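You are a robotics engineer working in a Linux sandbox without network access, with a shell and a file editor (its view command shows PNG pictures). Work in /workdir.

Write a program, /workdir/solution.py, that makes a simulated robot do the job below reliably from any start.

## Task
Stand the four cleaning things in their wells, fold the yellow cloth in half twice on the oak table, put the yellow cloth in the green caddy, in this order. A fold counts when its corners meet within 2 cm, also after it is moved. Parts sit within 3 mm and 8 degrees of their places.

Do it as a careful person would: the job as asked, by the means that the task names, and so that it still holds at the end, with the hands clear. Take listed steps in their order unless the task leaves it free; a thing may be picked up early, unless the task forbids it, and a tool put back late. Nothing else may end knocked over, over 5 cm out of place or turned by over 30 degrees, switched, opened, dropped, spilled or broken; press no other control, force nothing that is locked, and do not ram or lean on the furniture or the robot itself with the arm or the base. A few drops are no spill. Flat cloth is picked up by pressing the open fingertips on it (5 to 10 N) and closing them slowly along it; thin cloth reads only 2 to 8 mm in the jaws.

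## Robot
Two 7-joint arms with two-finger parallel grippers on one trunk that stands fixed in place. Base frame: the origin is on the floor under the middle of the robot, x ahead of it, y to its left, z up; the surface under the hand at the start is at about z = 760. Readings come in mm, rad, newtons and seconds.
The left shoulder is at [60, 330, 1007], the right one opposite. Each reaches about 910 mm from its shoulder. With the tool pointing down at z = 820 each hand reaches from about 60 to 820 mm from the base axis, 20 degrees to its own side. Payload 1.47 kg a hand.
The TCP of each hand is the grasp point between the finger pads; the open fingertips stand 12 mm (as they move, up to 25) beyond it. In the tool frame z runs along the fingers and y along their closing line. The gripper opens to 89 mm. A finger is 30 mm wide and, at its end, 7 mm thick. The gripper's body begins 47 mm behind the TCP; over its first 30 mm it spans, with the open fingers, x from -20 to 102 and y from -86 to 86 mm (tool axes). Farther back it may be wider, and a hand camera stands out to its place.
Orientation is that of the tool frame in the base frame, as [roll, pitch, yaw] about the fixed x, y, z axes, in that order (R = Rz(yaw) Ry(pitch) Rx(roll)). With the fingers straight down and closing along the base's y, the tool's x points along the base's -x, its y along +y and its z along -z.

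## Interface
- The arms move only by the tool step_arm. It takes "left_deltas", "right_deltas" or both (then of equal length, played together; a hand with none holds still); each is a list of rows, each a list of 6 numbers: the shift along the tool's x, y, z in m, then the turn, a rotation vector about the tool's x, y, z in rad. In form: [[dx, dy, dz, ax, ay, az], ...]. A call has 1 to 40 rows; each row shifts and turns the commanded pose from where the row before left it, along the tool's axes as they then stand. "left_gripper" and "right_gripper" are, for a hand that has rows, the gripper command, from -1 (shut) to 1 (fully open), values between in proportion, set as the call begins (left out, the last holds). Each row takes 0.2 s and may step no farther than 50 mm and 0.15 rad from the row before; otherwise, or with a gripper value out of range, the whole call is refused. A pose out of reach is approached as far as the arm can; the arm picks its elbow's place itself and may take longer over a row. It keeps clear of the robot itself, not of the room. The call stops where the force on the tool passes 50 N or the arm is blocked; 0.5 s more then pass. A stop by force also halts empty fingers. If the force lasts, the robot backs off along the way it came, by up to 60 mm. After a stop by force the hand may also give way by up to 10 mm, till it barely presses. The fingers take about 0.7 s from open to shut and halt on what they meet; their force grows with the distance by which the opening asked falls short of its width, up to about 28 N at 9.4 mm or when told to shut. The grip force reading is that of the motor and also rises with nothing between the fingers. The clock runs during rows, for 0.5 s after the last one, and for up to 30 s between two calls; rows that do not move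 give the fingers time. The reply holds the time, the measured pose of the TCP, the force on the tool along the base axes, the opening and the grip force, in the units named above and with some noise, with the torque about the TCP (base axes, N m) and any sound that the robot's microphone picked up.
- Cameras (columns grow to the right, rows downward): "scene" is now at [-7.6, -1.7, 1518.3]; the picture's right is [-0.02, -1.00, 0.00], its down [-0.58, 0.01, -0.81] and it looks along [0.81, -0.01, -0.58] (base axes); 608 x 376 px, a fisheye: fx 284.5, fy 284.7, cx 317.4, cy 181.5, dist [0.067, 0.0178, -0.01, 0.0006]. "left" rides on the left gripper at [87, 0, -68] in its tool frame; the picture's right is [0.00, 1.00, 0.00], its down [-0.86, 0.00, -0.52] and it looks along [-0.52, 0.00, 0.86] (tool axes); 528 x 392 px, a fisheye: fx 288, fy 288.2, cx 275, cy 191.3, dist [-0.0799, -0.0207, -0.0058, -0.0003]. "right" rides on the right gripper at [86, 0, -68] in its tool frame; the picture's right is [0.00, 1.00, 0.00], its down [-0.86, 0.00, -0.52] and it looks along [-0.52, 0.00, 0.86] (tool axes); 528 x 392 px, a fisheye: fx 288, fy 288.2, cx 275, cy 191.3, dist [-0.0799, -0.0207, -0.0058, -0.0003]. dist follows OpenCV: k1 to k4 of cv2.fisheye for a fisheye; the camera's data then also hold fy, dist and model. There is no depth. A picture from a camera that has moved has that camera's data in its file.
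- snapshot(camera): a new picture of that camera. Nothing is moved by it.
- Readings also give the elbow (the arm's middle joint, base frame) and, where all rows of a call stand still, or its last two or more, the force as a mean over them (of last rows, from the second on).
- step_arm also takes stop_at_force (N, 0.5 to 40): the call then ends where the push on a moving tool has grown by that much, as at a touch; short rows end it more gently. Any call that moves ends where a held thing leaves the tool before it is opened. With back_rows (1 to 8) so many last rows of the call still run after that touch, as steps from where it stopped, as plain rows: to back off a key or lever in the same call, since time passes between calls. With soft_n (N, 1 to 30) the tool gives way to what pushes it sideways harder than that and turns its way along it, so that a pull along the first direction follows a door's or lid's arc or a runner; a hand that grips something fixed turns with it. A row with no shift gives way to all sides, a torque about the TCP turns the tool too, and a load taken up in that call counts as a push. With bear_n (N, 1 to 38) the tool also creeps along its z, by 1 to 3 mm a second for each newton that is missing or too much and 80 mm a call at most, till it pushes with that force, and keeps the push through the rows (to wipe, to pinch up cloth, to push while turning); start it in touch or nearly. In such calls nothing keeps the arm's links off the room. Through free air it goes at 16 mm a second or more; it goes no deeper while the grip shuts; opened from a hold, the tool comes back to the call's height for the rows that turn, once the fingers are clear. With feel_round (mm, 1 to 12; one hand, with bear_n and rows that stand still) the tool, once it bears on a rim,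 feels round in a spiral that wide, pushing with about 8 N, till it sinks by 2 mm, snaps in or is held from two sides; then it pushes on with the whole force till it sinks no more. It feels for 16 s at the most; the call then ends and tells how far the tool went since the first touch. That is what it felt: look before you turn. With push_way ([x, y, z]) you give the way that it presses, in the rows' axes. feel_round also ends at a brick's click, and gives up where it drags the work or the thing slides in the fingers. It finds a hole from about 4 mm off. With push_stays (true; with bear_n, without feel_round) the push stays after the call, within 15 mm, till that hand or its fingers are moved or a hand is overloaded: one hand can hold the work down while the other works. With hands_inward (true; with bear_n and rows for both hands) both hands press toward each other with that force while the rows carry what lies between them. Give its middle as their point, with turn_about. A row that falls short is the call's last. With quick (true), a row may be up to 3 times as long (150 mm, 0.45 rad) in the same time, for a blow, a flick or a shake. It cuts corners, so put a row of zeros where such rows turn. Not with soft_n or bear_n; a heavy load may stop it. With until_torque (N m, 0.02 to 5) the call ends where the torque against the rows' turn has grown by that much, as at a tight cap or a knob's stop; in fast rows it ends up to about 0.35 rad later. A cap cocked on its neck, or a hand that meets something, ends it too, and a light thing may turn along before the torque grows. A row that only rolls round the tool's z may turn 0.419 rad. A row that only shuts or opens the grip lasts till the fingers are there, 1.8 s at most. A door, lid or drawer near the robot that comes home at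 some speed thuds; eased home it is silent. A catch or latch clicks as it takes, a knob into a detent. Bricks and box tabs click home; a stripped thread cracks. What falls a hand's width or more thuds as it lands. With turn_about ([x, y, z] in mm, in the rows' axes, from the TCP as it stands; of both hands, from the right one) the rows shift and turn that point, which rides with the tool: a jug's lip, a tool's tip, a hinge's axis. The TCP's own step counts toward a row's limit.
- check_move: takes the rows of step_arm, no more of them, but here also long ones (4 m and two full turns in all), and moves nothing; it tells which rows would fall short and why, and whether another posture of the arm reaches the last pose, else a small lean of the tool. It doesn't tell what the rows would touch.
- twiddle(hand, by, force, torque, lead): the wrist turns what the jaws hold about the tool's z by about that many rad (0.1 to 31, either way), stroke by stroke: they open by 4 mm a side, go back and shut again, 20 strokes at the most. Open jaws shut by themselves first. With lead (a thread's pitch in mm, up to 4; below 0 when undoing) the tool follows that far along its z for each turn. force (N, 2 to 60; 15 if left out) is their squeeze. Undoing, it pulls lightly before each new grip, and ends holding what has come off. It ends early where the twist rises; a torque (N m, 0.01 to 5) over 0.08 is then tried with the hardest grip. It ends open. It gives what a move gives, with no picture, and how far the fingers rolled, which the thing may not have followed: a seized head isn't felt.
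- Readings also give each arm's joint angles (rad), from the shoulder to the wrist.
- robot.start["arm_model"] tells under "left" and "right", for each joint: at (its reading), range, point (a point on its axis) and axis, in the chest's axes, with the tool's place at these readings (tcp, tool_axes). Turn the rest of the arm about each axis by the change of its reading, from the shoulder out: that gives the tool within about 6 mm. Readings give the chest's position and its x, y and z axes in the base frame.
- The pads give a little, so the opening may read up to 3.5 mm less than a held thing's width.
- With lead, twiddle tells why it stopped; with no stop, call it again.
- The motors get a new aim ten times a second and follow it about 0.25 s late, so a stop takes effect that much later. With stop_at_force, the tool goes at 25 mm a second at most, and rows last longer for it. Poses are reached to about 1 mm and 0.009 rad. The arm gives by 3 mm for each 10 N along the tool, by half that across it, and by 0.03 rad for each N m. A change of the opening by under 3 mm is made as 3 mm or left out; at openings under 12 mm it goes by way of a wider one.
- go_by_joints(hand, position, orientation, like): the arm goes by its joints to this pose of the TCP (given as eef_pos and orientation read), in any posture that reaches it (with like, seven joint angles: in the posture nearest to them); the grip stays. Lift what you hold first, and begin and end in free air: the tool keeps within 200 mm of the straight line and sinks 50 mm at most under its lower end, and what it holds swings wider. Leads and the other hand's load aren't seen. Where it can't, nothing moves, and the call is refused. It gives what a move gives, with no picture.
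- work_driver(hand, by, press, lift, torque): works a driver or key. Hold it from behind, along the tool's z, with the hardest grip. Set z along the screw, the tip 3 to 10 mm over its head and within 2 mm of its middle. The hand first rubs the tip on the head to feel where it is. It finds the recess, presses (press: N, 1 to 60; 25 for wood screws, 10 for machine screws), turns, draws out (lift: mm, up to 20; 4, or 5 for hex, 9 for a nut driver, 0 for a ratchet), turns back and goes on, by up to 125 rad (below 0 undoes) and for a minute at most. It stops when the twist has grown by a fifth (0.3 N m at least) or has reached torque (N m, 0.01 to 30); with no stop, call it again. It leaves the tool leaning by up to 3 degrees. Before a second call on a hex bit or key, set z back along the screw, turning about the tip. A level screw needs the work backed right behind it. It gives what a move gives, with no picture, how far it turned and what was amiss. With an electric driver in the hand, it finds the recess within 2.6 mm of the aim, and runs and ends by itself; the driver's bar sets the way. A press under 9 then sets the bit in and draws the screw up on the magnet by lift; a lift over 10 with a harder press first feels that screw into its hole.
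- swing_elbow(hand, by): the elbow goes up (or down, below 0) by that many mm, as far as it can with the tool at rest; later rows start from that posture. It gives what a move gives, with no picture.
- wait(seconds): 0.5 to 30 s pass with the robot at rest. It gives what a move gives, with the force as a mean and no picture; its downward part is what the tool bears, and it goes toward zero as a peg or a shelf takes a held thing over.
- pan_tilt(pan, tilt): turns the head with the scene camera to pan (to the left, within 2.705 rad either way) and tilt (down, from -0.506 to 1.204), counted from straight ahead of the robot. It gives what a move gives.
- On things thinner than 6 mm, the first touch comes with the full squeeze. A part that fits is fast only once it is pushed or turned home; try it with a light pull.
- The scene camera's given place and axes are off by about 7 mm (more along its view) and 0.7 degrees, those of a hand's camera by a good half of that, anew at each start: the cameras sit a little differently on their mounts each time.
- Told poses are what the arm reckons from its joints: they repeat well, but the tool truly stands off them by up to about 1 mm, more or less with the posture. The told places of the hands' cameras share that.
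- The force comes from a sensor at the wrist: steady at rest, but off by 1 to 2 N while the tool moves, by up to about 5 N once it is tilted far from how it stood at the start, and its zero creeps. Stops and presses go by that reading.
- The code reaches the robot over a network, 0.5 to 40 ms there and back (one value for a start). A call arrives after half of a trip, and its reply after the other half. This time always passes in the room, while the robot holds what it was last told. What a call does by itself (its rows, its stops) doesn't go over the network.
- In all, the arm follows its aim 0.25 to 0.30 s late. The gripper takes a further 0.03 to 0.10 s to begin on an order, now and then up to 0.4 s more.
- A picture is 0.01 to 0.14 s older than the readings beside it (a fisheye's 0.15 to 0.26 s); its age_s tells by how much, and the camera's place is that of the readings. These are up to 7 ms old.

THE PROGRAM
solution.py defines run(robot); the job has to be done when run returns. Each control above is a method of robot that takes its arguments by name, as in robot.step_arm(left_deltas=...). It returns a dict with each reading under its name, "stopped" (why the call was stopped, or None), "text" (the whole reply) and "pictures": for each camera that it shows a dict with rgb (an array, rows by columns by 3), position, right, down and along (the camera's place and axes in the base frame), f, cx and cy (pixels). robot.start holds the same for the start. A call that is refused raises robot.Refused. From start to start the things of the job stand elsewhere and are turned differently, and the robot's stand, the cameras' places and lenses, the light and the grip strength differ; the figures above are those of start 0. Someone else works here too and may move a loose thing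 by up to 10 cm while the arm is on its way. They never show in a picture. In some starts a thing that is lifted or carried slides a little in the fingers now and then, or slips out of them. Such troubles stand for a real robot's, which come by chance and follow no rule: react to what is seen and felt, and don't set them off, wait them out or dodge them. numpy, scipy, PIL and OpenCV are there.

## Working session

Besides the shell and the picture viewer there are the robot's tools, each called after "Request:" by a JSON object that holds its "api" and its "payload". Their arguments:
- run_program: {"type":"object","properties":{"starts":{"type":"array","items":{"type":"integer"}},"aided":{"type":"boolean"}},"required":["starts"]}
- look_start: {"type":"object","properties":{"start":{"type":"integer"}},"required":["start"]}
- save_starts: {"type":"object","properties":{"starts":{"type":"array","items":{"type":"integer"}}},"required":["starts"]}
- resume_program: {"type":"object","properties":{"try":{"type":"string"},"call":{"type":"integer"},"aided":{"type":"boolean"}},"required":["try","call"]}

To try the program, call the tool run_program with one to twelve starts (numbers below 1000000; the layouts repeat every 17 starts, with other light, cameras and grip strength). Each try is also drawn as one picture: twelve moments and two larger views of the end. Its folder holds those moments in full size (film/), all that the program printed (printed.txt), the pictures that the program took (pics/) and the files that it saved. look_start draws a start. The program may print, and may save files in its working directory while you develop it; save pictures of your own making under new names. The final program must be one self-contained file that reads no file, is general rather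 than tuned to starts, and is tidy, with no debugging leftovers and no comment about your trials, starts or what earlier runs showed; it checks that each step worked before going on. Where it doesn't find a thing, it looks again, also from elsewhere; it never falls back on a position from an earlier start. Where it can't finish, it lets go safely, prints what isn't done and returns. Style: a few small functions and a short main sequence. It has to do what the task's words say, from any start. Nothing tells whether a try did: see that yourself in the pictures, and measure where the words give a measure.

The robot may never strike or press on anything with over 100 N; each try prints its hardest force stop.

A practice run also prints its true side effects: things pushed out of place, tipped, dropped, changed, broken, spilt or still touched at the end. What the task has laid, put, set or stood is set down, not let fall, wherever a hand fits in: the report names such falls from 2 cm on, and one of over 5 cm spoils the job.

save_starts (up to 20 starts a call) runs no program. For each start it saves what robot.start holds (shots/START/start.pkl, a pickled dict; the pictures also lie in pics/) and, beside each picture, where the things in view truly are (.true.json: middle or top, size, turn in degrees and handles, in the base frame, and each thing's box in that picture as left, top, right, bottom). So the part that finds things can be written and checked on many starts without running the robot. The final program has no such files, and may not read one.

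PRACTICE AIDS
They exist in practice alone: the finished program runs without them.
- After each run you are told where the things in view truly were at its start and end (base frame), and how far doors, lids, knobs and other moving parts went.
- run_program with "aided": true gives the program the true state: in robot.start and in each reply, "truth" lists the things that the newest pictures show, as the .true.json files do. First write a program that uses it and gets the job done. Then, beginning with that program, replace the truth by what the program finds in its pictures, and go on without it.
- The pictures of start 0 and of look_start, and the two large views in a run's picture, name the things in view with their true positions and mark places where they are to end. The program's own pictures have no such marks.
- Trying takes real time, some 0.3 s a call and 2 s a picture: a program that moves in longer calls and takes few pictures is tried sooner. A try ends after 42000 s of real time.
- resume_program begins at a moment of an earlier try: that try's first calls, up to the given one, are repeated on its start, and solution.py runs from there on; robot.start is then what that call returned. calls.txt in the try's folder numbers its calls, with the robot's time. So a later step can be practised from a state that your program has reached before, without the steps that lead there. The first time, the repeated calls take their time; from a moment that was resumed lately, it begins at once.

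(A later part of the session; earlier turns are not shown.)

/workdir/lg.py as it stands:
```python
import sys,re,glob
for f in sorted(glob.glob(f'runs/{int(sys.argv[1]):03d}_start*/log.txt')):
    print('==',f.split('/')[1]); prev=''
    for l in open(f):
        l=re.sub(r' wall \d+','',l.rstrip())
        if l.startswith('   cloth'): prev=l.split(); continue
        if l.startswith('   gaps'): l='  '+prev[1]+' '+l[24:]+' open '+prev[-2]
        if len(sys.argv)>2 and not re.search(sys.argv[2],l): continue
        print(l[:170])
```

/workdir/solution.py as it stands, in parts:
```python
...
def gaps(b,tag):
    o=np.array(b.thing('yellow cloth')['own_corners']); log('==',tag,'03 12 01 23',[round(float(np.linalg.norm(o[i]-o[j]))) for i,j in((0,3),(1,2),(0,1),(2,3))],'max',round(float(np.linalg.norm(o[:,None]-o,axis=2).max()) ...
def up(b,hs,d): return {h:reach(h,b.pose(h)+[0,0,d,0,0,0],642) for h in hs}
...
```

Request:
{"api": "run_program", "payload": {"starts": [0,1,2,5,7,8,10,13], "aided": true}}

```text
start 0: the program ran to its end; ended at 199 s after 114 calls; force stops 0; side effects: none; picture: runs/018_start0/film.png
truly, at the start (base frame, mm): green caddy middle [556.0, 246.0, 773.0], turned -87.0 degrees; screen spray middle [718.0, 230.0, 818.0], turned 180.0 degrees; alcohol bottle middle [601.0, 478.0, 805.0], turned -126.0 degrees; swab tube middle [761.0, 455.0, 804.0], turned 131.0 degrees; lens brush middle [615.0, 419.0, 805.0], turned -114.0 degrees; yellow cloth middle [586.0, -190.0, 775.0], its own corners [[614.0, -122.0, 767.0], [551.0, -170.0, 761.0], [543.0, -313.0, 761.0], [700.0, -167.0, 762.0]], 27% lying open; green caddy top [557.0, 217.0, 764.0], turned -87.0 degrees; fan tester switch middle [755.0, 58.0,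 788.0], turned to -9.0 degrees (shut -9.0, open 9.0); fan tester middle [791.0, 50.0, 776.0], turned -90.0 degrees; mains connector middle [765.0, 173.0, 767.0], turned 0.0 degrees; fan tester battery middle [832.0, 50.0, 771.0], turned -90.0 degrees
truly, at the end (base frame, mm): green caddy middle [556.0, 246.0, 773.0], turned -87.0 degrees; screen spray middle [718.0, 230.0, 818.0], turned 180.0 degrees; alcohol bottle middle [601.0, 478.0, 805.0], turned -126.0 degrees; swab tube middle [761.0, 455.0, 804.0], turned 131.0 degrees; lens brush middle [615.0, 419.0, 805.0], turned -114.0 degrees; yellow cloth middle [614.0, -141.0, 762.0], its own corners [[460.0, -202.0, 761.0], [745.0, -221.0, 762.0], [756.0, -217.0, 763.0], [470.0, -198.0, 761.0]], 51% lying open; oak table top [970.0, -320.0, 760.0], turned -90.0 degrees; green caddy top [557.0, 217.0, 764.0], turned -87.0 degrees; fan tester switch middle [755.0, 58.0, 788.0], turned to -9.0 degrees (shut -9.0, open 9.0); mains connector middle [765.0, 173.0, 767.0], turned 0.0 degrees; fan tester middle [791.0, 50.0, 776.0], turned -90.0 degrees; base cover middle [891.0, -269.0, 800.0], turned -94.0 degrees; fan tester battery middle [832.0, 50.0, 771.0], turned -90.0 degrees; power brick middle [891.0, -275.0, 780.0], turned -94.0 degrees; cross screwdriver middle [953.0, -161.0, 773.0], turned -29.0 degrees; current dial middle [877.0, 123.0, 825.0], turned to -0.0 degrees (shut 0.0, open 240.0)
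truly, parts that move: fan tester switch turns from -9 (shut) to 9 (open) degrees: -9 at the start, -9 to -9 on the way, -9 at the end; current dial turns from 0 (shut) to 240 (open) degrees: -0 at the start, -0 to -0 on the way, -0 at the end; blower rotor turns from 0 (shut) to 360 (open) degrees: 0 at the start, 0 to 0 on the way, 0 at the end; quiet fan rotor turns from 0 (shut) to 360 (open) degrees: 0 at the start, 0 to 0 on the way, 0 at the end; load switch turns from -9 (shut) to 9 (open) degrees: -9 at the start, -9 to -9 on the way, -9 at the end

start 1: the program ran to its end; ended at 166 s after 92 calls; force stops 0; side effects: none; picture: runs/018_start1/film.png
truly, at the start (base frame, mm): green caddy middle [561.0, 137.0, 773.0], turned 74.0 degrees; screen spray middle [745.0, 388.0, 818.0], turned -130.0 degrees; alcohol bottle middle [471.0, 366.0, 805.0], turned 39.0 degrees; swab tube middle [521.0, 478.0, 804.0], turned 45.0 degrees; lens brush middle [592.0, 329.0, 805.0], turned -108.0 degrees; yellow cloth middle [640.0, -189.0, 777.0], its own corners [[630.0, -119.0, 775.0], [603.0, -195.0, 761.0], [634.0, -328.0, 761.0], [720.0, -107.0, 761.0]], 31% lying open; green caddy top [569.0, 165.0, 764.0], turned 74.0 degrees; fan tester switch middle [755.0, 58.0, 788.0], turned to -9.0 degrees (shut -9.0, open 9.0); fan tester middle [791.0, 50.0, 776.0], turned -90.0 degrees
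truly, at the end (base frame, mm): green caddy middle [561.0, 137.0, 773.0], turned 74.0 degrees; screen spray middle [745.0, 388.0, 818.0], turned -130.0 degrees; alcohol bottle middle [471.0, 366.0, 805.0], turned 39.0 degrees; swab tube middle [521.0, 478.0, 804.0], turned 45.0 degrees; lens brush middle [592.0, 329.0, 805.0], turned -108.0 degrees; yellow cloth middle [614.0, -272.0, 762.0], its own corners [[494.0, -107.0, 761.0], [460.0, -392.0, 763.0], [681.0, -430.0, 761.0], [752.0, -170.0, 761.0]], 87% lying open; green caddy top [569.0, 165.0, 764.0], turned 74.0 degrees; base cover middle [891.0, -269.0, 800.0], turned -94.0 degrees; power brick middle [891.0, -275.0, 780.0], turned -94.0 degrees; parts dish middle [765.0, -490.0, 770.0], turned -90.0 degrees; cross screwdriver middle [953.0, -161.0, 773.0], turned -29.0 degrees; large blower middle [979.0, -293.0, 773.0], turned -93.0 degrees; quiet fan middle [969.0, -74.0, 765.0], turned 93.0 degrees; fan tester middle [791.0, 50.0, 776.0], turned -90.0 degrees; fan tester switch middle [755.0, 58.0, 788.0], turned to -9.0 degrees (shut -9.0, open 9.0); output cord middle [1057.0, -253.0, 784.0]
truly, parts that move: fan tester switch turns from -9 (shut) to 9 (open) degrees: -9 at the start, -9 to -9 on the way, -9 at the end; blower rotor turns from 0 (shut) to 360 (open) degrees: 0 at the start, 0 to 0 on the way, 0 at the end; quiet fan rotor turns from 0 (shut) to 360 (open) degrees: 0 at the start, 0 to 0 on the way, 0 at the end

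start 2: the program ran to its end; ended at 178 s after 100 calls; force stops 0; side effects: none; picture: runs/018_start2/film.png
truly, at the start (base frame, mm): green caddy middle [591.0, 18.0, 773.0], turned -105.0 degrees; screen spray middle [544.0, 333.0, 818.0], turned 149.0 degrees; alcohol bottle middle [539.0, 224.0, 805.0], turned -149.0 degrees; swab tube middle [726.0, 286.0, 804.0], turned 84.0 degrees; lens brush middle [788.0, 270.0, 805.0], turned -53.0 degrees; yellow cloth middle [547.0, -363.0, 775.0], its own corners [[544.0, -278.0, 767.0], [511.0, -359.0, 761.0], [529.0, -490.0, 761.0], [638.0, -295.0, 761.0]], 29% lying open; green caddy top [584.0, -10.0, 764.0], turned -105.0 degrees
truly, at the end (base frame, mm): green caddy middle [591.0, 18.0, 773.0], turned -105.0 degrees; screen spray middle [544.0, 333.0, 818.0], turned 149.0 degrees; alcohol bottle middle [539.0, 224.0, 805.0], turned -149.0 degrees; swab tube middle [726.0, 286.0, 804.0], turned 84.0 degrees; lens brush middle [788.0, 270.0, 805.0], turned -53.0 degrees; yellow cloth middle [575.0, -240.0, 765.0], its own corners [[639.0, -325.0, 763.0], [653.0, -302.0, 765.0], [650.0, -291.0, 763.0], [651.0, -288.0, 762.0]], 27% lying open; oak table top [970.0, -470.0, 760.0], turned -90.0 degrees; green caddy top [584.0, -10.0, 764.0], turned -105.0 degrees; fan tester switch middle [755.0, -92.0, 788.0], turned to -9.0 degrees (shut -9.0, open 9.0); fan tester middle [790.0, -100.0, 776.0], turned -90.0 degrees; mains connector middle [765.0, 23.0, 767.0], turned 0.0 degrees; fan tester battery middle [832.0, -100.0, 771.0], turned -90.0 degrees; cross screwdriver middle [953.0, -311.0, 773.0], turned -29.0 degrees; base cover middle [891.0, -419.0, 800.0], turned -94.0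 degrees; current dial middle [877.0, -27.0, 825.0], turned to -0.0 degrees (shut 0.0, open 240.0); power brick middle [891.0, -425.0, 780.0], turned -94.0 degrees
truly, parts that move: fan tester switch turns from -9 (shut) to 9 (open) degrees: -9 at the start, -9 to -9 on the way, -9 at the end; current dial turns from 0 (shut) to 240 (open) degrees: -0 at the start, -0 to -0 on the way, -0 at the end; load switch turns from -9 (shut) to 9 (open) degrees: -9 at the start, -9 to -9 on the way, -9 at the end; blower rotor turns from 0 (shut) to 360 (open) degrees: 0 at the start, 0 to 0 on the way, 0 at the end; quiet fan rotor turns from 0 (shut) to 360 (open) degrees: 0 at the start, 0 to 0 on the way, 0 at the end

start 5: the program ran to its end; ended at 201 s after 114 calls; force stops 0; side effects: none; picture: runs/018_start5/film.png
truly, at the start (base frame, mm): green caddy middle [532.0, 247.0, 773.0], turned -172.0 degrees; screen spray middle [577.0, 442.0, 818.0], turned 170.0 degrees; alcohol bottle middle [724.0, 472.0, 805.0], turned -3.0 degrees; swab tube middle [482.0, 467.0, 804.0], turned 84.0 degrees; lens brush middle [716.0, 394.0, 805.0], turned -84.0 degrees; yellow cloth middle [547.0, -99.0, 777.0], its own corners [[581.0, -36.0, 768.0], [516.0, -81.0, 761.0], [515.0, -222.0, 761.0], [649.0, -79.0, 762.0]], 25% lying open; green caddy top [503.0, 243.0, 764.0], turned -172.0 degrees; fan tester switch middle [705.0, 58.0, 788.0], turned to -9.0 degrees (shut -9.0, open 9.0); fan tester middle [741.0, 50.0, 776.0], turned -90.0 degrees; mains connector middle [715.0, 173.0, 767.0], turned 0.0 degrees; fan tester battery middle [782.0, 50.0, 771.0], turned -90.0 degrees; current dial middle [827.0, 123.0, 825.0], turned to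 -0.0 degrees (shut 0.0, open 240.0)
truly, at the end (base frame, mm): green caddy middle [532.0, 247.0, 773.0], turned -172.0 degrees; screen spray middle [577.0, 442.0, 818.0], turned 170.0 degrees; alcohol bottle middle [724.0, 472.0, 805.0], turned -3.0 degrees; swab tube middle [482.0, 467.0, 804.0], turned 84.0 degrees; lens brush middle [716.0, 394.0, 805.0], turned -84.0 degrees; yellow cloth middle [552.0, -135.0, 762.0], its own corners [[406.0, -202.0, 762.0], [685.0, -207.0, 764.0], [701.0, -201.0, 764.0], [405.0, -200.0, 761.0]], 50% lying open; oak table top [920.0, -320.0, 760.0], turned -90.0 degrees; green caddy top [503.0, 243.0, 764.0], turned -172.0 degrees; fan tester switch middle [705.0, 58.0, 788.0], turned to -9.0 degrees (shut -9.0, open 9.0); mains connector middle [715.0, 173.0, 767.0], turned 0.0 degrees; fan tester middle [741.0, 50.0, 776.0], turned -90.0 degrees; base cover middle [841.0, -269.0, 800.0], turned -94.0 degrees; fan tester battery middle [782.0, 50.0, 771.0], turned -90.0 degrees; cross screwdriver middle [903.0, -161.0, 773.0], turned -29.0 degrees; power brick middle [841.0, -275.0, 780.0], turned -94.0 degrees; current dial middle [827.0, 123.0, 825.0], turned to -0.0 degrees (shut 0.0, open 240.0)
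truly, parts that move: fan tester switch turns from -9 (shut) to 9 (open) degrees: -9 at the start, -9 to -9 on the way, -9 at the end; current dial turns from 0 (shut) to 240 (open) degrees: -0 at the start, -0 to -0 on the way, -0 at the end; blower rotor turns from 0 (shut) to 360 (open) degrees: 0 at the start, 0 to 0 on the way, 0 at the end; quiet fan rotor turns from 0 (shut) to 360 (open) degrees: 0 at the start, 0 to 0 on the way, 0 at the end

start 7: the program ran to its end; ended at 24 s after 11 calls; force stops 0; side effects: none; picture: runs/018_start7/film.png
truly, at the start (base frame, mm): green caddy middle [597.0, 51.0, 773.0], turned -94.0 degrees; screen spray middle [697.0, 237.0, 818.0], turned 176.0 degrees; alcohol bottle middle [568.0, 318.0, 805.0], turned 33.0 degrees; swab tube middle [778.0, 268.0, 804.0], turned -141.0 degrees; lens brush middle [610.0, 215.0, 805.0], turned -107.0 degrees; yellow cloth middle [598.0, -306.0, 774.0], its own corners [[617.0, -236.0, 761.0], [557.0, -301.0, 761.0], [596.0, -440.0, 761.0], [692.0, -270.0, 761.0]], 25% lying open; green caddy top [595.0, 22.0, 764.0], turned -94.0 degrees
truly, at the end (base frame, mm): green caddy middle [597.0, 51.0, 773.0], turned -94.0 degrees; screen spray middle [697.0, 237.0, 818.0], turned 176.0 degrees; alcohol bottle middle [568.0, 318.0, 805.0], turned 33.0 degrees; swab tube middle [778.0, 268.0, 804.0], turned -141.0 degrees; lens brush middle [610.0, 215.0, 805.0], turned -107.0 degrees; yellow cloth middle [597.0, -305.0, 772.0], its own corners [[618.0, -236.0, 761.0], [557.0, -301.0, 761.0], [596.0, -440.0, 761.0], [699.0, -270.0, 761.0]], 26% lying open; green caddy top [595.0, 22.0, 764.0], turned -94.0 degrees; cover screw middle [615.0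, -738.0, 799.0], turned -94.0 degrees; cover screw middle [655.0, -741.0, 799.0], turned -94.0 degrees; parts dish middle [765.0, -590.0, 770.0], turned -90.0 degrees; fan tester switch middle [755.0, -42.0, 788.0], turned to -9.0 degrees (shut -9.0, open 9.0); fan tester middle [790.0, -50.0, 776.0], turned -90.0 degrees; base cover middle [891.0, -369.0, 800.0], turned -94.0 degrees; cross screwdriver middle [953.0, -261.0, 773.0], turned -29.0 degrees; power brick middle [891.0, -375.0, 780.0], turned -94.0 degrees; brick cover middle [630.0, -815.0, 797.0], turned -94.0 degrees
truly, parts that move: fan tester switch turns from -9 (shut) to 9 (open) degrees: -9 at the start, -9 to -9 on the way, -9 at the end; current dial turns from 0 (shut) to 240 (open) degrees: -0 at the start, -0 to -0 on the way, -0 at the end

start 8: the program ran to its end; ended at 207 s after 117 calls; force stops 0; side effects: none; picture: runs/018_start8/film.png
truly, at the start (base frame, mm): green caddy middle [640.0, 100.0, 773.0], turned -86.0 degrees; screen spray middle [625.0, 379.0, 818.0], turned 126.0 degrees; alcohol bottle middle [735.0, 457.0, 805.0], turned -103.0 degrees; swab tube middle [537.0, 500.0, 804.0], turned 22.0 degrees; lens brush middle [742.0, 324.0, 805.0], turned -67.0 degrees; yellow cloth middle [684.0, -161.0, 776.0], its own corners [[696.0, -92.0, 765.0], [648.0, -161.0, 761.0], [686.0, -289.0, 767.0], [781.0, -112.0, 761.0]], 25% lying open; green caddy top [642.0, 71.0, 764.0], turned -86.0 degrees
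truly, at the end (base frame, mm): green caddy middle [640.0, 100.0, 773.0], turned -86.0 degrees; screen spray middle [625.0, 379.0, 818.0], turned 126.0 degrees; alcohol bottle middle [735.0, 457.0, 805.0], turned -103.0 degrees; swab tube middle [537.0, 500.0, 804.0], turned 22.0 degrees; lens brush middle [742.0, 324.0, 805.0], turned -67.0 degrees; yellow cloth middle [650.0, -139.0, 762.0], its own corners [[502.0, -202.0, 763.0], [787.0, -212.0, 764.0], [795.0, -210.0, 762.0], [503.0, -202.0, 761.0]], 51% lying open; oak table top [1020.0, -320.0, 760.0], turned -90.0 degrees; green caddy top [642.0, 71.0, 764.0], turned -86.0 degrees; fan tester switch middle [805.0, 58.0, 788.0], turned to -9.0 degrees (shut -9.0, open 9.0); mains connector middle [815.0, 173.0, 767.0], turned 0.0 degrees; fan tester middle [841.0, 50.0, 776.0], turned -90.0 degrees; base cover middle [941.0, -269.0, 800.0], turned -94.0 degrees; fan tester battery middle [882.0, 50.0, 771.0], turned -90.0 degrees; power brick middle [941.0, -275.0, 780.0], turned -94.0 degrees; cross screwdriver middle [1003.0, -161.0, 773.0], turned -29.0 degrees; current dial middle [927.0, 123.0, 825.0], turned to -0.0 degrees (shut 0.0, open 240.0)
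truly, parts that move: fan tester switch turns from -9 (shut) to 9 (open) degrees: -9 at the start, -9 to -9 on the way, -9 at the end; current dial turns from 0 (shut) to 240 (open) degrees: -0 at the start, -0 to -0 on the way, -0 at the end; quiet fan rotor turns from 0 (shut) to 360 (open) degrees: 0 at the start, 0 to 0 on the way, 0 at the end; load switch turns from -9 (shut) to 9 (open) degrees: -9 at the start, -9 to -9 on the way, -9 at the end

start 10: the program ran to its end; ended at 127 s after 74 calls; force stops 0; side effects: none; picture: runs/018_start10/film.png
truly, at the start (base frame, mm): green caddy middle [552.0, 147.0, 773.0], turned -91.0 degrees; screen spray middle [729.0, 434.0, 818.0], turned 142.0 degrees; alcohol bottle middle [712.0, 151.0, 805.0], turned 37.0 degrees; swab tube middle [567.0, 341.0, 804.0], turned -79.0 degrees; lens brush middle [691.0, 222.0, 805.0], turned -98.0 degrees; yellow cloth middle [577.0, -186.0, 776.0], its own corners [[580.0, -130.0, 769.0], [535.0, -189.0, 761.0], [580.0, -310.0, 761.0], [661.0, -107.0, 761.0]], 27% lying open; green caddy top [551.0, 118.0, 764.0], turned -91.0 degrees; fan tester switch middle [755.0, 8.0, 788.0], turned to -9.0 degrees (shut -9.0, open 9.0); fan tester middle [790.0, 0.0, 776.0], turned -90.0 degrees
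truly, at the end (base frame, mm): green caddy middle [552.0, 147.0, 773.0], turned -91.0 degrees; screen spray middle [729.0, 434.0, 818.0], turned 142.0 degrees; alcohol bottle middle [712.0, 151.0, 805.0], turned 37.0 degrees; swab tube middle [567.0, 341.0, 804.0], turned -79.0 degrees; lens brush middle [691.0, 222.0, 805.0], turned -98.0 degrees; yellow cloth middle [610.0, -208.0, 762.0], its own corners [[490.0, -41.0, 761.0], [455.0, -328.0, 762.0], [676.0, -360.0, 761.0], [775.0, -87.0, 761.0]], 93% lying open; green caddy top [551.0, 118.0, 764.0], turned -91.0 degrees; fan tester middle [790.0, 0.0, 776.0], turned -90.0 degrees; fan tester battery middle [832.0, 0.0, 771.0], turned -90.0 degrees; mains connector middle [765.0, 123.0, 767.0], turned 0.0 degrees; parts dish middle [765.0, -540.0, 770.0], turned -90.0 degrees; base cover middle [891.0, -319.0, 800.0], turned -94.0 degrees; current dial middle [877.0, 73.0, 825.0], turned to -0.0 degrees (shut 0.0, open 240.0); power brick middle [891.0, -325.0, 780.0], turned -94.0 degrees; cross screwdriver middle [953.0, -211.0, 773.0], turned -29.0 degrees; load tester middle [914.0, 100.0, 789.0], turned -90.0 degrees
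truly, parts that move: fan tester switch turns from -9 (shut) to 9 (open) degrees: -9 at the start, -9 to -9 on the way, -9 at the end; current dial turns from 0 (shut) to 240 (open) degrees: -0 at the start, -0 to -0 on the way, -0 at the end; load switch turns from -9 (shut) to 9 (open) degrees: -9 at the start, -9 to -9 on the way, -9 at the end

start 13: the program ran to its end; ended at 206 s after 114 calls; force stops 0; side effects: none; picture: runs/018_start13/film.png
truly, at the start (base frame, mm): green caddy middle [546.0, 8.0, 773.0], turned -89.0 degrees; screen spray middle [439.0, 278.0, 818.0], turned 171.0 degrees; alcohol bottle middle [774.0, 129.0, 805.0], turned 175.0 degrees; swab tube middle [584.0, 246.0, 804.0], turned 39.0 degrees; lens brush middle [687.0, 153.0, 805.0], turned -61.0 degrees; yellow cloth middle [590.0, -317.0, 776.0], its own corners [[612.0, -248.0, 761.0], [553.0, -302.0, 761.0], [550.0, -438.0, 761.0], [698.0, -287.0, 761.0]], 27% lying open; green caddy top [546.0, -21.0, 764.0], turned -89.0 degrees; fan tester switch middle [705.0, -92.0, 788.0], turned to -9.0 degrees (shut -9.0, open 9.0); fan tester middle [740.0, -100.0, 776.0], turned -90.0 degrees; mains connector middle [715.0, 23.0, 767.0], turned 0.0 degrees; fan tester battery middle [782.0, -100.0, 771.0], turned -90.0 degrees
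truly, at the end (base frame, mm): green caddy middle [546.0, 8.0, 773.0], turned -89.0 degrees; screen spray middle [439.0, 278.0, 818.0], turned 171.0 degrees; alcohol bottle middle [774.0, 129.0, 805.0], turned 175.0 degrees; swab tube middle [584.0, 246.0, 804.0], turned 39.0 degrees; lens brush middle [687.0, 153.0, 805.0], turned -61.0 degrees; yellow cloth middle [520.0, -222.0, 769.0], its own corners [[537.0, -270.0, 762.0], [590.0, -283.0, 763.0], [594.0, -284.0, 761.0], [567.0, -285.0, 761.0]], 24% lying open; oak table top [920.0, -470.0, 760.0], turned -90.0 degrees; green caddy top [546.0, -21.0, 764.0], turned -89.0 degrees; fan tester switch middle [705.0, -92.0, 788.0], turned to -9.0 degrees (shut -9.0, open 9.0); fan tester middle [740.0, -100.0, 776.0], turned -90.0 degrees; mains connector middle [715.0, 23.0, 767.0], turned 0.0 degrees; fan tester battery middle [782.0, -100.0, 771.0], turned -90.0 degrees; current dial middle [827.0, -27.0, 825.0], turned to -0.0 degrees (shut 0.0, open 240.0); cross screwdriver middle [903.0, -311.0, 773.0], turned -29.0 degrees; base cover middle [841.0, -419.0, 800.0], turned -94.0 degrees; load switch middle [829.0, 31.0, 818.0], turned to -9.0 degrees (shut -9.0, open 9.0)
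truly, parts that move: fan tester switch turns from -9 (shut) to 9 (open) degrees: -9 at the start, -9 to -9 on the way, -9 at the end; current dial turns from 0 (shut) to 240 (open) degrees: -0 at the start, -0 to -0 on the way, -0 at the end; load switch turns from -9 (shut) to 9 (open) degrees: -9 at the start, -9 to -9 on the way, -9 at the end; blower rotor turns from 0 (shut) to 360 (open) degrees: 0 at the start, 0 to 0 on the way, 0 at the end
```

```bash
cd /workdir; python lg.py 18 '==|line|Fail|STOP|SHORT' | sed 's/03 12 01 23//; s/File "solution.py", line//g' | cut -c1-190
```

```text
== 018_start0
SHORT left [0.8, 1.8, -8.6, -0.01, -0.0, -0.0]
== FLAT  [291, 226, 289, 246] max 384 open 0.88 top 786.0 [[453, -61, 761], [444, -350, 761], [670, -342, 761], [740, -106, 761]] t 61.3
== legs {'left': 2.3, 'right': 2.3} [127.15, 127.68]
== hang1  [15, 23, 285, 279] max 292 open 0.07 top 944.0 [[589, -57, 796], [571, -341, 799], [593, -349, 799], [592, -70, 803]] t 80.2
== turned  [15, 26, 291, 284] max 299 open 0.09 top 943.0 [[437, -239, 801], [727, -263, 799], [736, -239, 798], [452, -236, 800]] t 83.6
== FOLD1  [16, 11, 291, 286] max 299 open 0.5 top 775.0 [[439, -209, 761], [730, -207, 761], [738, -199, 761], [452, -200, 761]] t 93.8
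== legs2 44 {'left': 4.0, 'right': 2.3} [-132.63, 127.41, 134.45, -124.57]
== ironed  [13, 10, 286, 286] max 294 open 0.5 top 773.0 [[446, -207, 761], [732, -211, 761], [740, -205, 761], [454, -197, 761]] t 126.7
== FOLD1  [13, 10, 286, 286] max 294 open 0.5 top 773.0 [[446, -207, 761], [732, -211, 761], [740, -205, 761], [454, -197, 761]] t 131.7
== legs2 50 {'left': 5.2, 'right': 10.8} [-133.64, 118.66, 131.53, -124.81]
== ironed  [11, 15, 286, 291] max 298 open 0.51 top 774.0 [[449, -195, 762], [734, -215, 762], [747, -208, 763], [457, -188, 761]] t 163.0
== FOLD1  [11, 15, 286, 291] max 298 open 0.51 top 774.0 [[449, -195, 762], [734, -215, 762], [747, -208, 763], [457, -188, 761]] t 168.1
== legs2 44 {'left': 3.2, 'right': 2.9} [-132.89, 112.9, 130.44, -124.33]
== ironed  [11, 12, 286, 287] max 296 open 0.51 top 772.0 [[460, -202, 761], [745, -221, 762], [756, -217, 763], [470, -198, 761]] t 193.7
['Traceback (most recent call last):', ' 301, in run', ' 292, in run', 'TypeError: cannot unpack non-iterable NoneType obj
== 018_start1
== FLAT  [273, 236, 289, 276] max 381 open 0.89 top 778.0 [[444, -118, 761], [446, -407, 763], [682, -415, 761], [716, -141, 761]] t 64.0
== legs {'left': 2.3, 'right': 2.9} [115.74, 128.31]
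== FLAT  [267, 227, 287, 272] max 375 open 0.87 top 775.0 [[455, -117, 761], [450, -404, 763], [676, -420, 761], [720, -152, 761]] t 91.0
== legs {'left': 2.3, 'right': 2.9} [118.09, 126.98]
== FLAT  [267, 218, 288, 271] max 373 open 0.86 top 774.0 [[473, -113, 761], [460, -401, 763], [677, -425, 761], [736, -161, 761]] t 118.5
== legs {'left': 2.3, 'right': 2.3} [117.14, 125.71]
== hang1  [266, 224, 287, 270] max 373 open 0.86 top 773.0 [[494, -107, 761], [460, -392, 763], [681, -430, 761], [752, -170, 761]] t 143.4
== turned  [266, 224, 287, 270] max 373 open 0.86 top 773.0 [[494, -107, 761], [460, -392, 763], [681, -430, 761], [752, -170, 761]] t 146.9
== FOLD1  [266, 224, 287, 270] max 373 open 0.87 top 773.0 [[494, -107, 761], [460, -392, 763], [681, -430, 761], [752, -170, 761]] t 157.3
SHORT left [-0.69, 18.31, 51.31, -0.03, 0.71, -0.82]
SHORT right [1.15, -8.45, 55.8, -0.02, 0.01, 0.0]
[' 292, in run', ' 279, in fold2', ' 175, in pinch', ' 149, in mv', '<run_
== 018_start10
== FLAT  [290, 233, 292, 291] max 403 open 0.93 top 779.0 [[441, -51, 761], [443, -343, 762], [676, -347, 761], [731, -61, 761]] t 48.7
== legs {'left': 2.9, 'right': 2.9} [118.01, 127.76]
== FLAT  [289, 231, 288, 291] max 403 open 0.93 top 780.0 [[453, -50, 761], [444, -338, 762], [675, -350, 761], [742, -67, 761]] t 75.6
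== legs {'left': 2.4, 'right': 2.9} [118.87, 113.81]
== FLAT  [292, 227, 284, 291] max 401 open 0.93 top 779.0 [[464, -50, 761], [447, -333, 762], [673, -356, 761], [755, -77, 761]] t 101.1
== legs {'left': 2.9, 'right': 2.9} [119.32, 126.07]
[' 301, in run', ' 291, in run', ' 262, in fold1', ' 204, in stretch', '<r
== 018_start13
== FLAT  [296, 236, 289, 287] max 406 open 0.94 top 777.0 [[391, -152, 761], [393, -441, 762], [629, -442, 761], [687, -161, 761]] t 72.2
== legs {'left': 2.3, 'right': 2.3} [125.59, 126.8]
== hang1  [2, 13, 284, 292] max 293 open 0.07 top 944.0 [[538, -141, 794], [522, -425, 799], [531, -434, 802], [540, -142, 795]] t 97.7
== turned  [6, 10, 288, 292] max 295 open 0.07 top 944.0 [[383, -335, 799], [671, -340, 798], [678, -334, 802], [386, -335, 794]] t 101.2
== FOLD1  [2, 7, 290, 293] max 295 open 0.52 top 772.0 [[383, -297, 762], [673, -291, 765], [678, -287, 763], [385, -297, 761]] t 113.4
== legs2 44 {'left': 2.6, 'right': 2.3} [-134.03, 127.98, 134.04, -134.03]
== ironed  [2, 6, 285, 292] max 292 open 0.51 top 769.0 [[384, -296, 762], [669, -290, 765], [675, -288, 764], [383, -295, 761]] t 143.0
== FOLD1  [2, 6, 285, 292] max 292 open 0.51 top 769.0 [[384, -296, 762], [669, -290, 765], [675, -288, 764], [383, -295, 761]] t 147.9
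== legs2 50 {'left': 4.0, 'right': 5.0} [-118.46, 124.71, 130.71, -118.43]
== hang2  [5, 12, 34, 25] max 34 open 0.08 top 939.0 [[519, -311, 806], [550, -300, 799], [541, -302, 791], [520, -306, 804]] t 166.7
== FOLD2  [10, 2, 27, 17] max 27 open 0.27 top 784.0 [[568, -308, 763], [593, -299, 767], [594, -301, 766], [578, -305, 763]] t 178.6
== regrip  [10, 8, 28, 17] max 28 open 0.24 top 799.0 [[566, -308, 763], [586, -288, 765], [590, -295, 765], [576, -305, 763]] t 193.8
== hang3  [15, 15, 48, 35] max 48 open 0.08 top 978.0 [[429, -270, 823], [472, -289, 832], [473, -286, 817], [440, -274, 814]] t 196.0
== laid3  [34, 10, 48, 24] max 56 open 0.21 top 795.0 [[537, -270, 761], [584, -278, 766], [591, -283, 761], [567, -285, 761]] t 200.3
== MOVED  [34, 5, 55, 27] max 59 open 0.24 top 788.0 [[537, -270, 762], [590, -283, 763], [594, -284, 761], [567, -285, 761]] t 205.4
== 018_start2
== FLAT  [279, 232, 288, 282] max 386 open 0.89 top 783.0 [[448, -155, 762], [446, -443, 762], [678, -455, 761], [726, -177, 761]] t 64.5
== legs {'left': 2.3, 'right': 2.3} [115.1, 128.65]
== FLAT  [268, 221, 288, 282] max 378 open 0.87 top 784.0 [[459, -157, 762], [457, -445, 762], [678, -457, 761], [726, -179, 761]] t 88.8
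== legs {'left': 2.7, 'right': 2.7} [132.52, 123.04]
== hang1  [37, 31, 274, 289] max 289 open 0.08 top 951.0 [[586, -171, 778], [550, -440, 813], [579, -450, 818], [596, -162, 812]] t 108.1
== turned  [35, 37, 270, 293] max 293 open 0.11 top 950.0 [[452, -359, 782], [719, -386, 814], [735, -353, 816], [442, -340, 810]] t 111.6
== FOLD1  [33, 7, 292, 294] max 298 open 0.52 top 785.0 [[451, -325, 763], [741, -291, 763], [737, -286, 761], [443, -293, 761]] t 122.5
== legs2 44 {'left': 3.5, 'right': 4.7} [-117.68, 130.24, 127.8, -128.2]
== hang2  [47, 21, 42, 18] max 52 open 0.07 top 935.0 [[588, -332, 804], [615, -302, 793], [604, -286, 785], [586, -290, 784]] t 142.7
SHORT left [-0.03, 1.38, -6.26, -0.0, -0.0, 0.0]
== FOLD2  [47, 14, 33, 4] max 47 open 0.28 top 798.0 [[640, -331, 763], [663, -307, 764], [663, -293, 763], [663, -290, 761]] t 155.6
== regrip  [45, 13, 31, 2] max 45 open 0.25 top 800.0 [[630, -330, 762], [647, -304, 764], [647, -291, 762], [648, -289, 761]] t 166.2
== hang3  [37, 17, 51, 17] max 51 open 0.09 top 977.0 [[508, -322, 830], [556, -306, 832], [547, -292, 830], [530, -293, 827]] t 168.4
== laid3  [39, 12, 27, 4] max 39 open 0.24 top 796.0 [[639, -325, 763], [653, -302, 765], [649, -291, 764], [651, -288, 762]] t 172.8
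== MOVED  [39, 12, 27, 3] max 39 open 0.27 top 786.0 [[639, -325, 763], [653, -302, 765], [650, -291, 763], [651, -288, 762]] t 178.0
== 018_start5
== FLAT  [286, 231, 289, 288] max 397 open 0.92 top 778.0 [[390, -55, 761], [397, -344, 762], [628, -345, 761], [676, -61, 761]] t 62.2
== legs {'left': 2.8, 'right': 2.5} [130.88, 126.4]
== hang1  [8, 14, 284, 293] max 296 open 0.06 top 945.0 [[532, -62, 796], [527, -346, 800], [534, -358, 802], [539, -65, 797]] t 81.1
== turned  [8, 15, 287, 293] max 298 open 0.08 top 943.0 [[393, -251, 799], [680, -242, 797], [690, -232, 801], [397, -245, 796]] t 84.4
== FOLD1  [4, 12, 289, 294] max 298 open 0.5 top 774.0 [[397, -208, 762], [686, -203, 765], [695, -196, 763], [401, -207, 761]] t 95.0
== legs2 44 {'left': 3.7, 'right': 2.5} [-131.45, 128.75, 144.02, -138.17]
== ironed  [10, 17, 274, 295] max 295 open 0.51 top 775.0 [[408, -214, 762], [682, -202, 764], [697, -193, 764], [402, -206, 761]] t 121.4
== FOLD1  [10, 17, 274, 295] max 295 open 0.51 top 775.0 [[408, -214, 762], [682, -202, 764], [697, -193, 764], [402, -206, 761]] t 127.0
== legs2 50 {'left': 4.7, 'right': 4.7} [-120.66, 113.42, 129.67, -126.35]
== ironed  [5, 16, 277, 295] max 295 open 0.5 top 776.0 [[408, -208, 762], [685, -202, 764], [700, -196, 764], [405, -204, 761]] t 157.5
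== FOLD1  [5, 16, 277, 295] max 295 open 0.5 top 776.0 [[408, -208, 762], [685, -202, 764], [700, -196, 764], [405, -204, 761]] t 163.2
== legs2 44 {'left': 3.1, 'right': 4.3} [-128.06, 113.68, 131.82, -129.01]
== ironed  [2, 17, 279, 296] max 296 open 0.5 top 776.0 [[406, -202, 762], [685, -207, 764], [701, -201, 764], [405, -200, 761]] t 195.4
['Traceback (most recent call last):', ' 301, in run', ' 292, in run', 'TypeError: cannot unpack non-iterable NoneType obj
== 018_start7
SHORT left [-1.7, -0.39, 47.91, -0.01, 0.29, -0.28]
[' 241, in spread', ' 225, in hem', ' 175, in pinch', ' 149, in mv', '<run
== 018_start8
== FLAT  [293, 230, 289, 288] max 405 open 0.93 top 777.0 [[493, -62, 761], [496, -351, 762], [726, -350, 761], [786, -68, 761]] t 69.8
== legs {'left': 2.4, 'right': 2.4} [129.16, 127.57]
== hang1  [2, 14, 283, 292] max 292 open 0.07 top 945.0 [[639, -61, 796], [625, -344, 799], [635, -353, 802], [640, -61, 798]] t 93.5
== turned  [9, 13, 290, 295] max 300 open 0.1 top 945.0 [[488, -249, 800], [778, -245, 799], [788, -239, 804], [493, -244, 795]] t 97.1
== FOLD1  [6, 15, 286, 291] max 297 open 0.51 top 775.0 [[490, -210, 763], [776, -216, 763], [787, -206, 762], [496, -210, 761]] t 107.1
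== legs2 44 {'left': 2.4, 'right': 2.8} [-131.48, 125.52, 143.48, -130.48]
== ironed  [2, 8, 287, 291] max 292 open 0.49 top 773.0 [[495, -206, 763], [782, -202, 764], [787, -196, 761], [496, -205, 761]] t 136.3
== FOLD1  [2, 8, 287, 291] max 292 open 0.49 top 773.0 [[495, -206, 763], [782, -202, 764], [787, -196, 761], [496, -205, 761]] t 141.1
== legs2 50 {'left': 10.8, 'right': 4.4} [-130.46, 122.34, 130.43, -130.46]
== ironed  [2, 9, 286, 292] max 293 open 0.5 top 772.0 [[500, -209, 763], [786, -207, 764], [793, -202, 762], [501, -208, 761]] t 168.0
== FOLD1  [2, 9, 286, 292] max 293 open 0.5 top 772.0 [[500, -209, 763], [786, -207, 764], [793, -202, 762], [501, -208, 761]] t 173.1
== legs2 44 {'left': 4.0, 'right': 2.8} [-130.54, 127.37, 135.41, -129.54]
== ironed  [2, 8, 285, 292] max 293 open 0.51 top 771.0 [[502, -202, 763], [787, -212, 764], [795, -210, 762], [503, -202, 761]] t 202.0
['Traceback (most recent call last):', ' 301, in run', ' 292, in run', 'TypeError: cannot unpack non-iterable NoneType obj
```

```bash
cd /workdir; ls; ls dev
```

```text
dev
lg.py
mont.py
pics
runs
shots
solution.py
start0
summ.py
tops.py
v
b2.py
base.py
cam.py
e1.py
e10.py
e11.py
e12.py
e13.py
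e14.py
e15.py
e2.py
e3.py
e4.py
e5.py
e6.py
e7.py
e8.py
e9.py
l3.py
l4.py
l5.py
l6.py
t1.py
wrap.py
```

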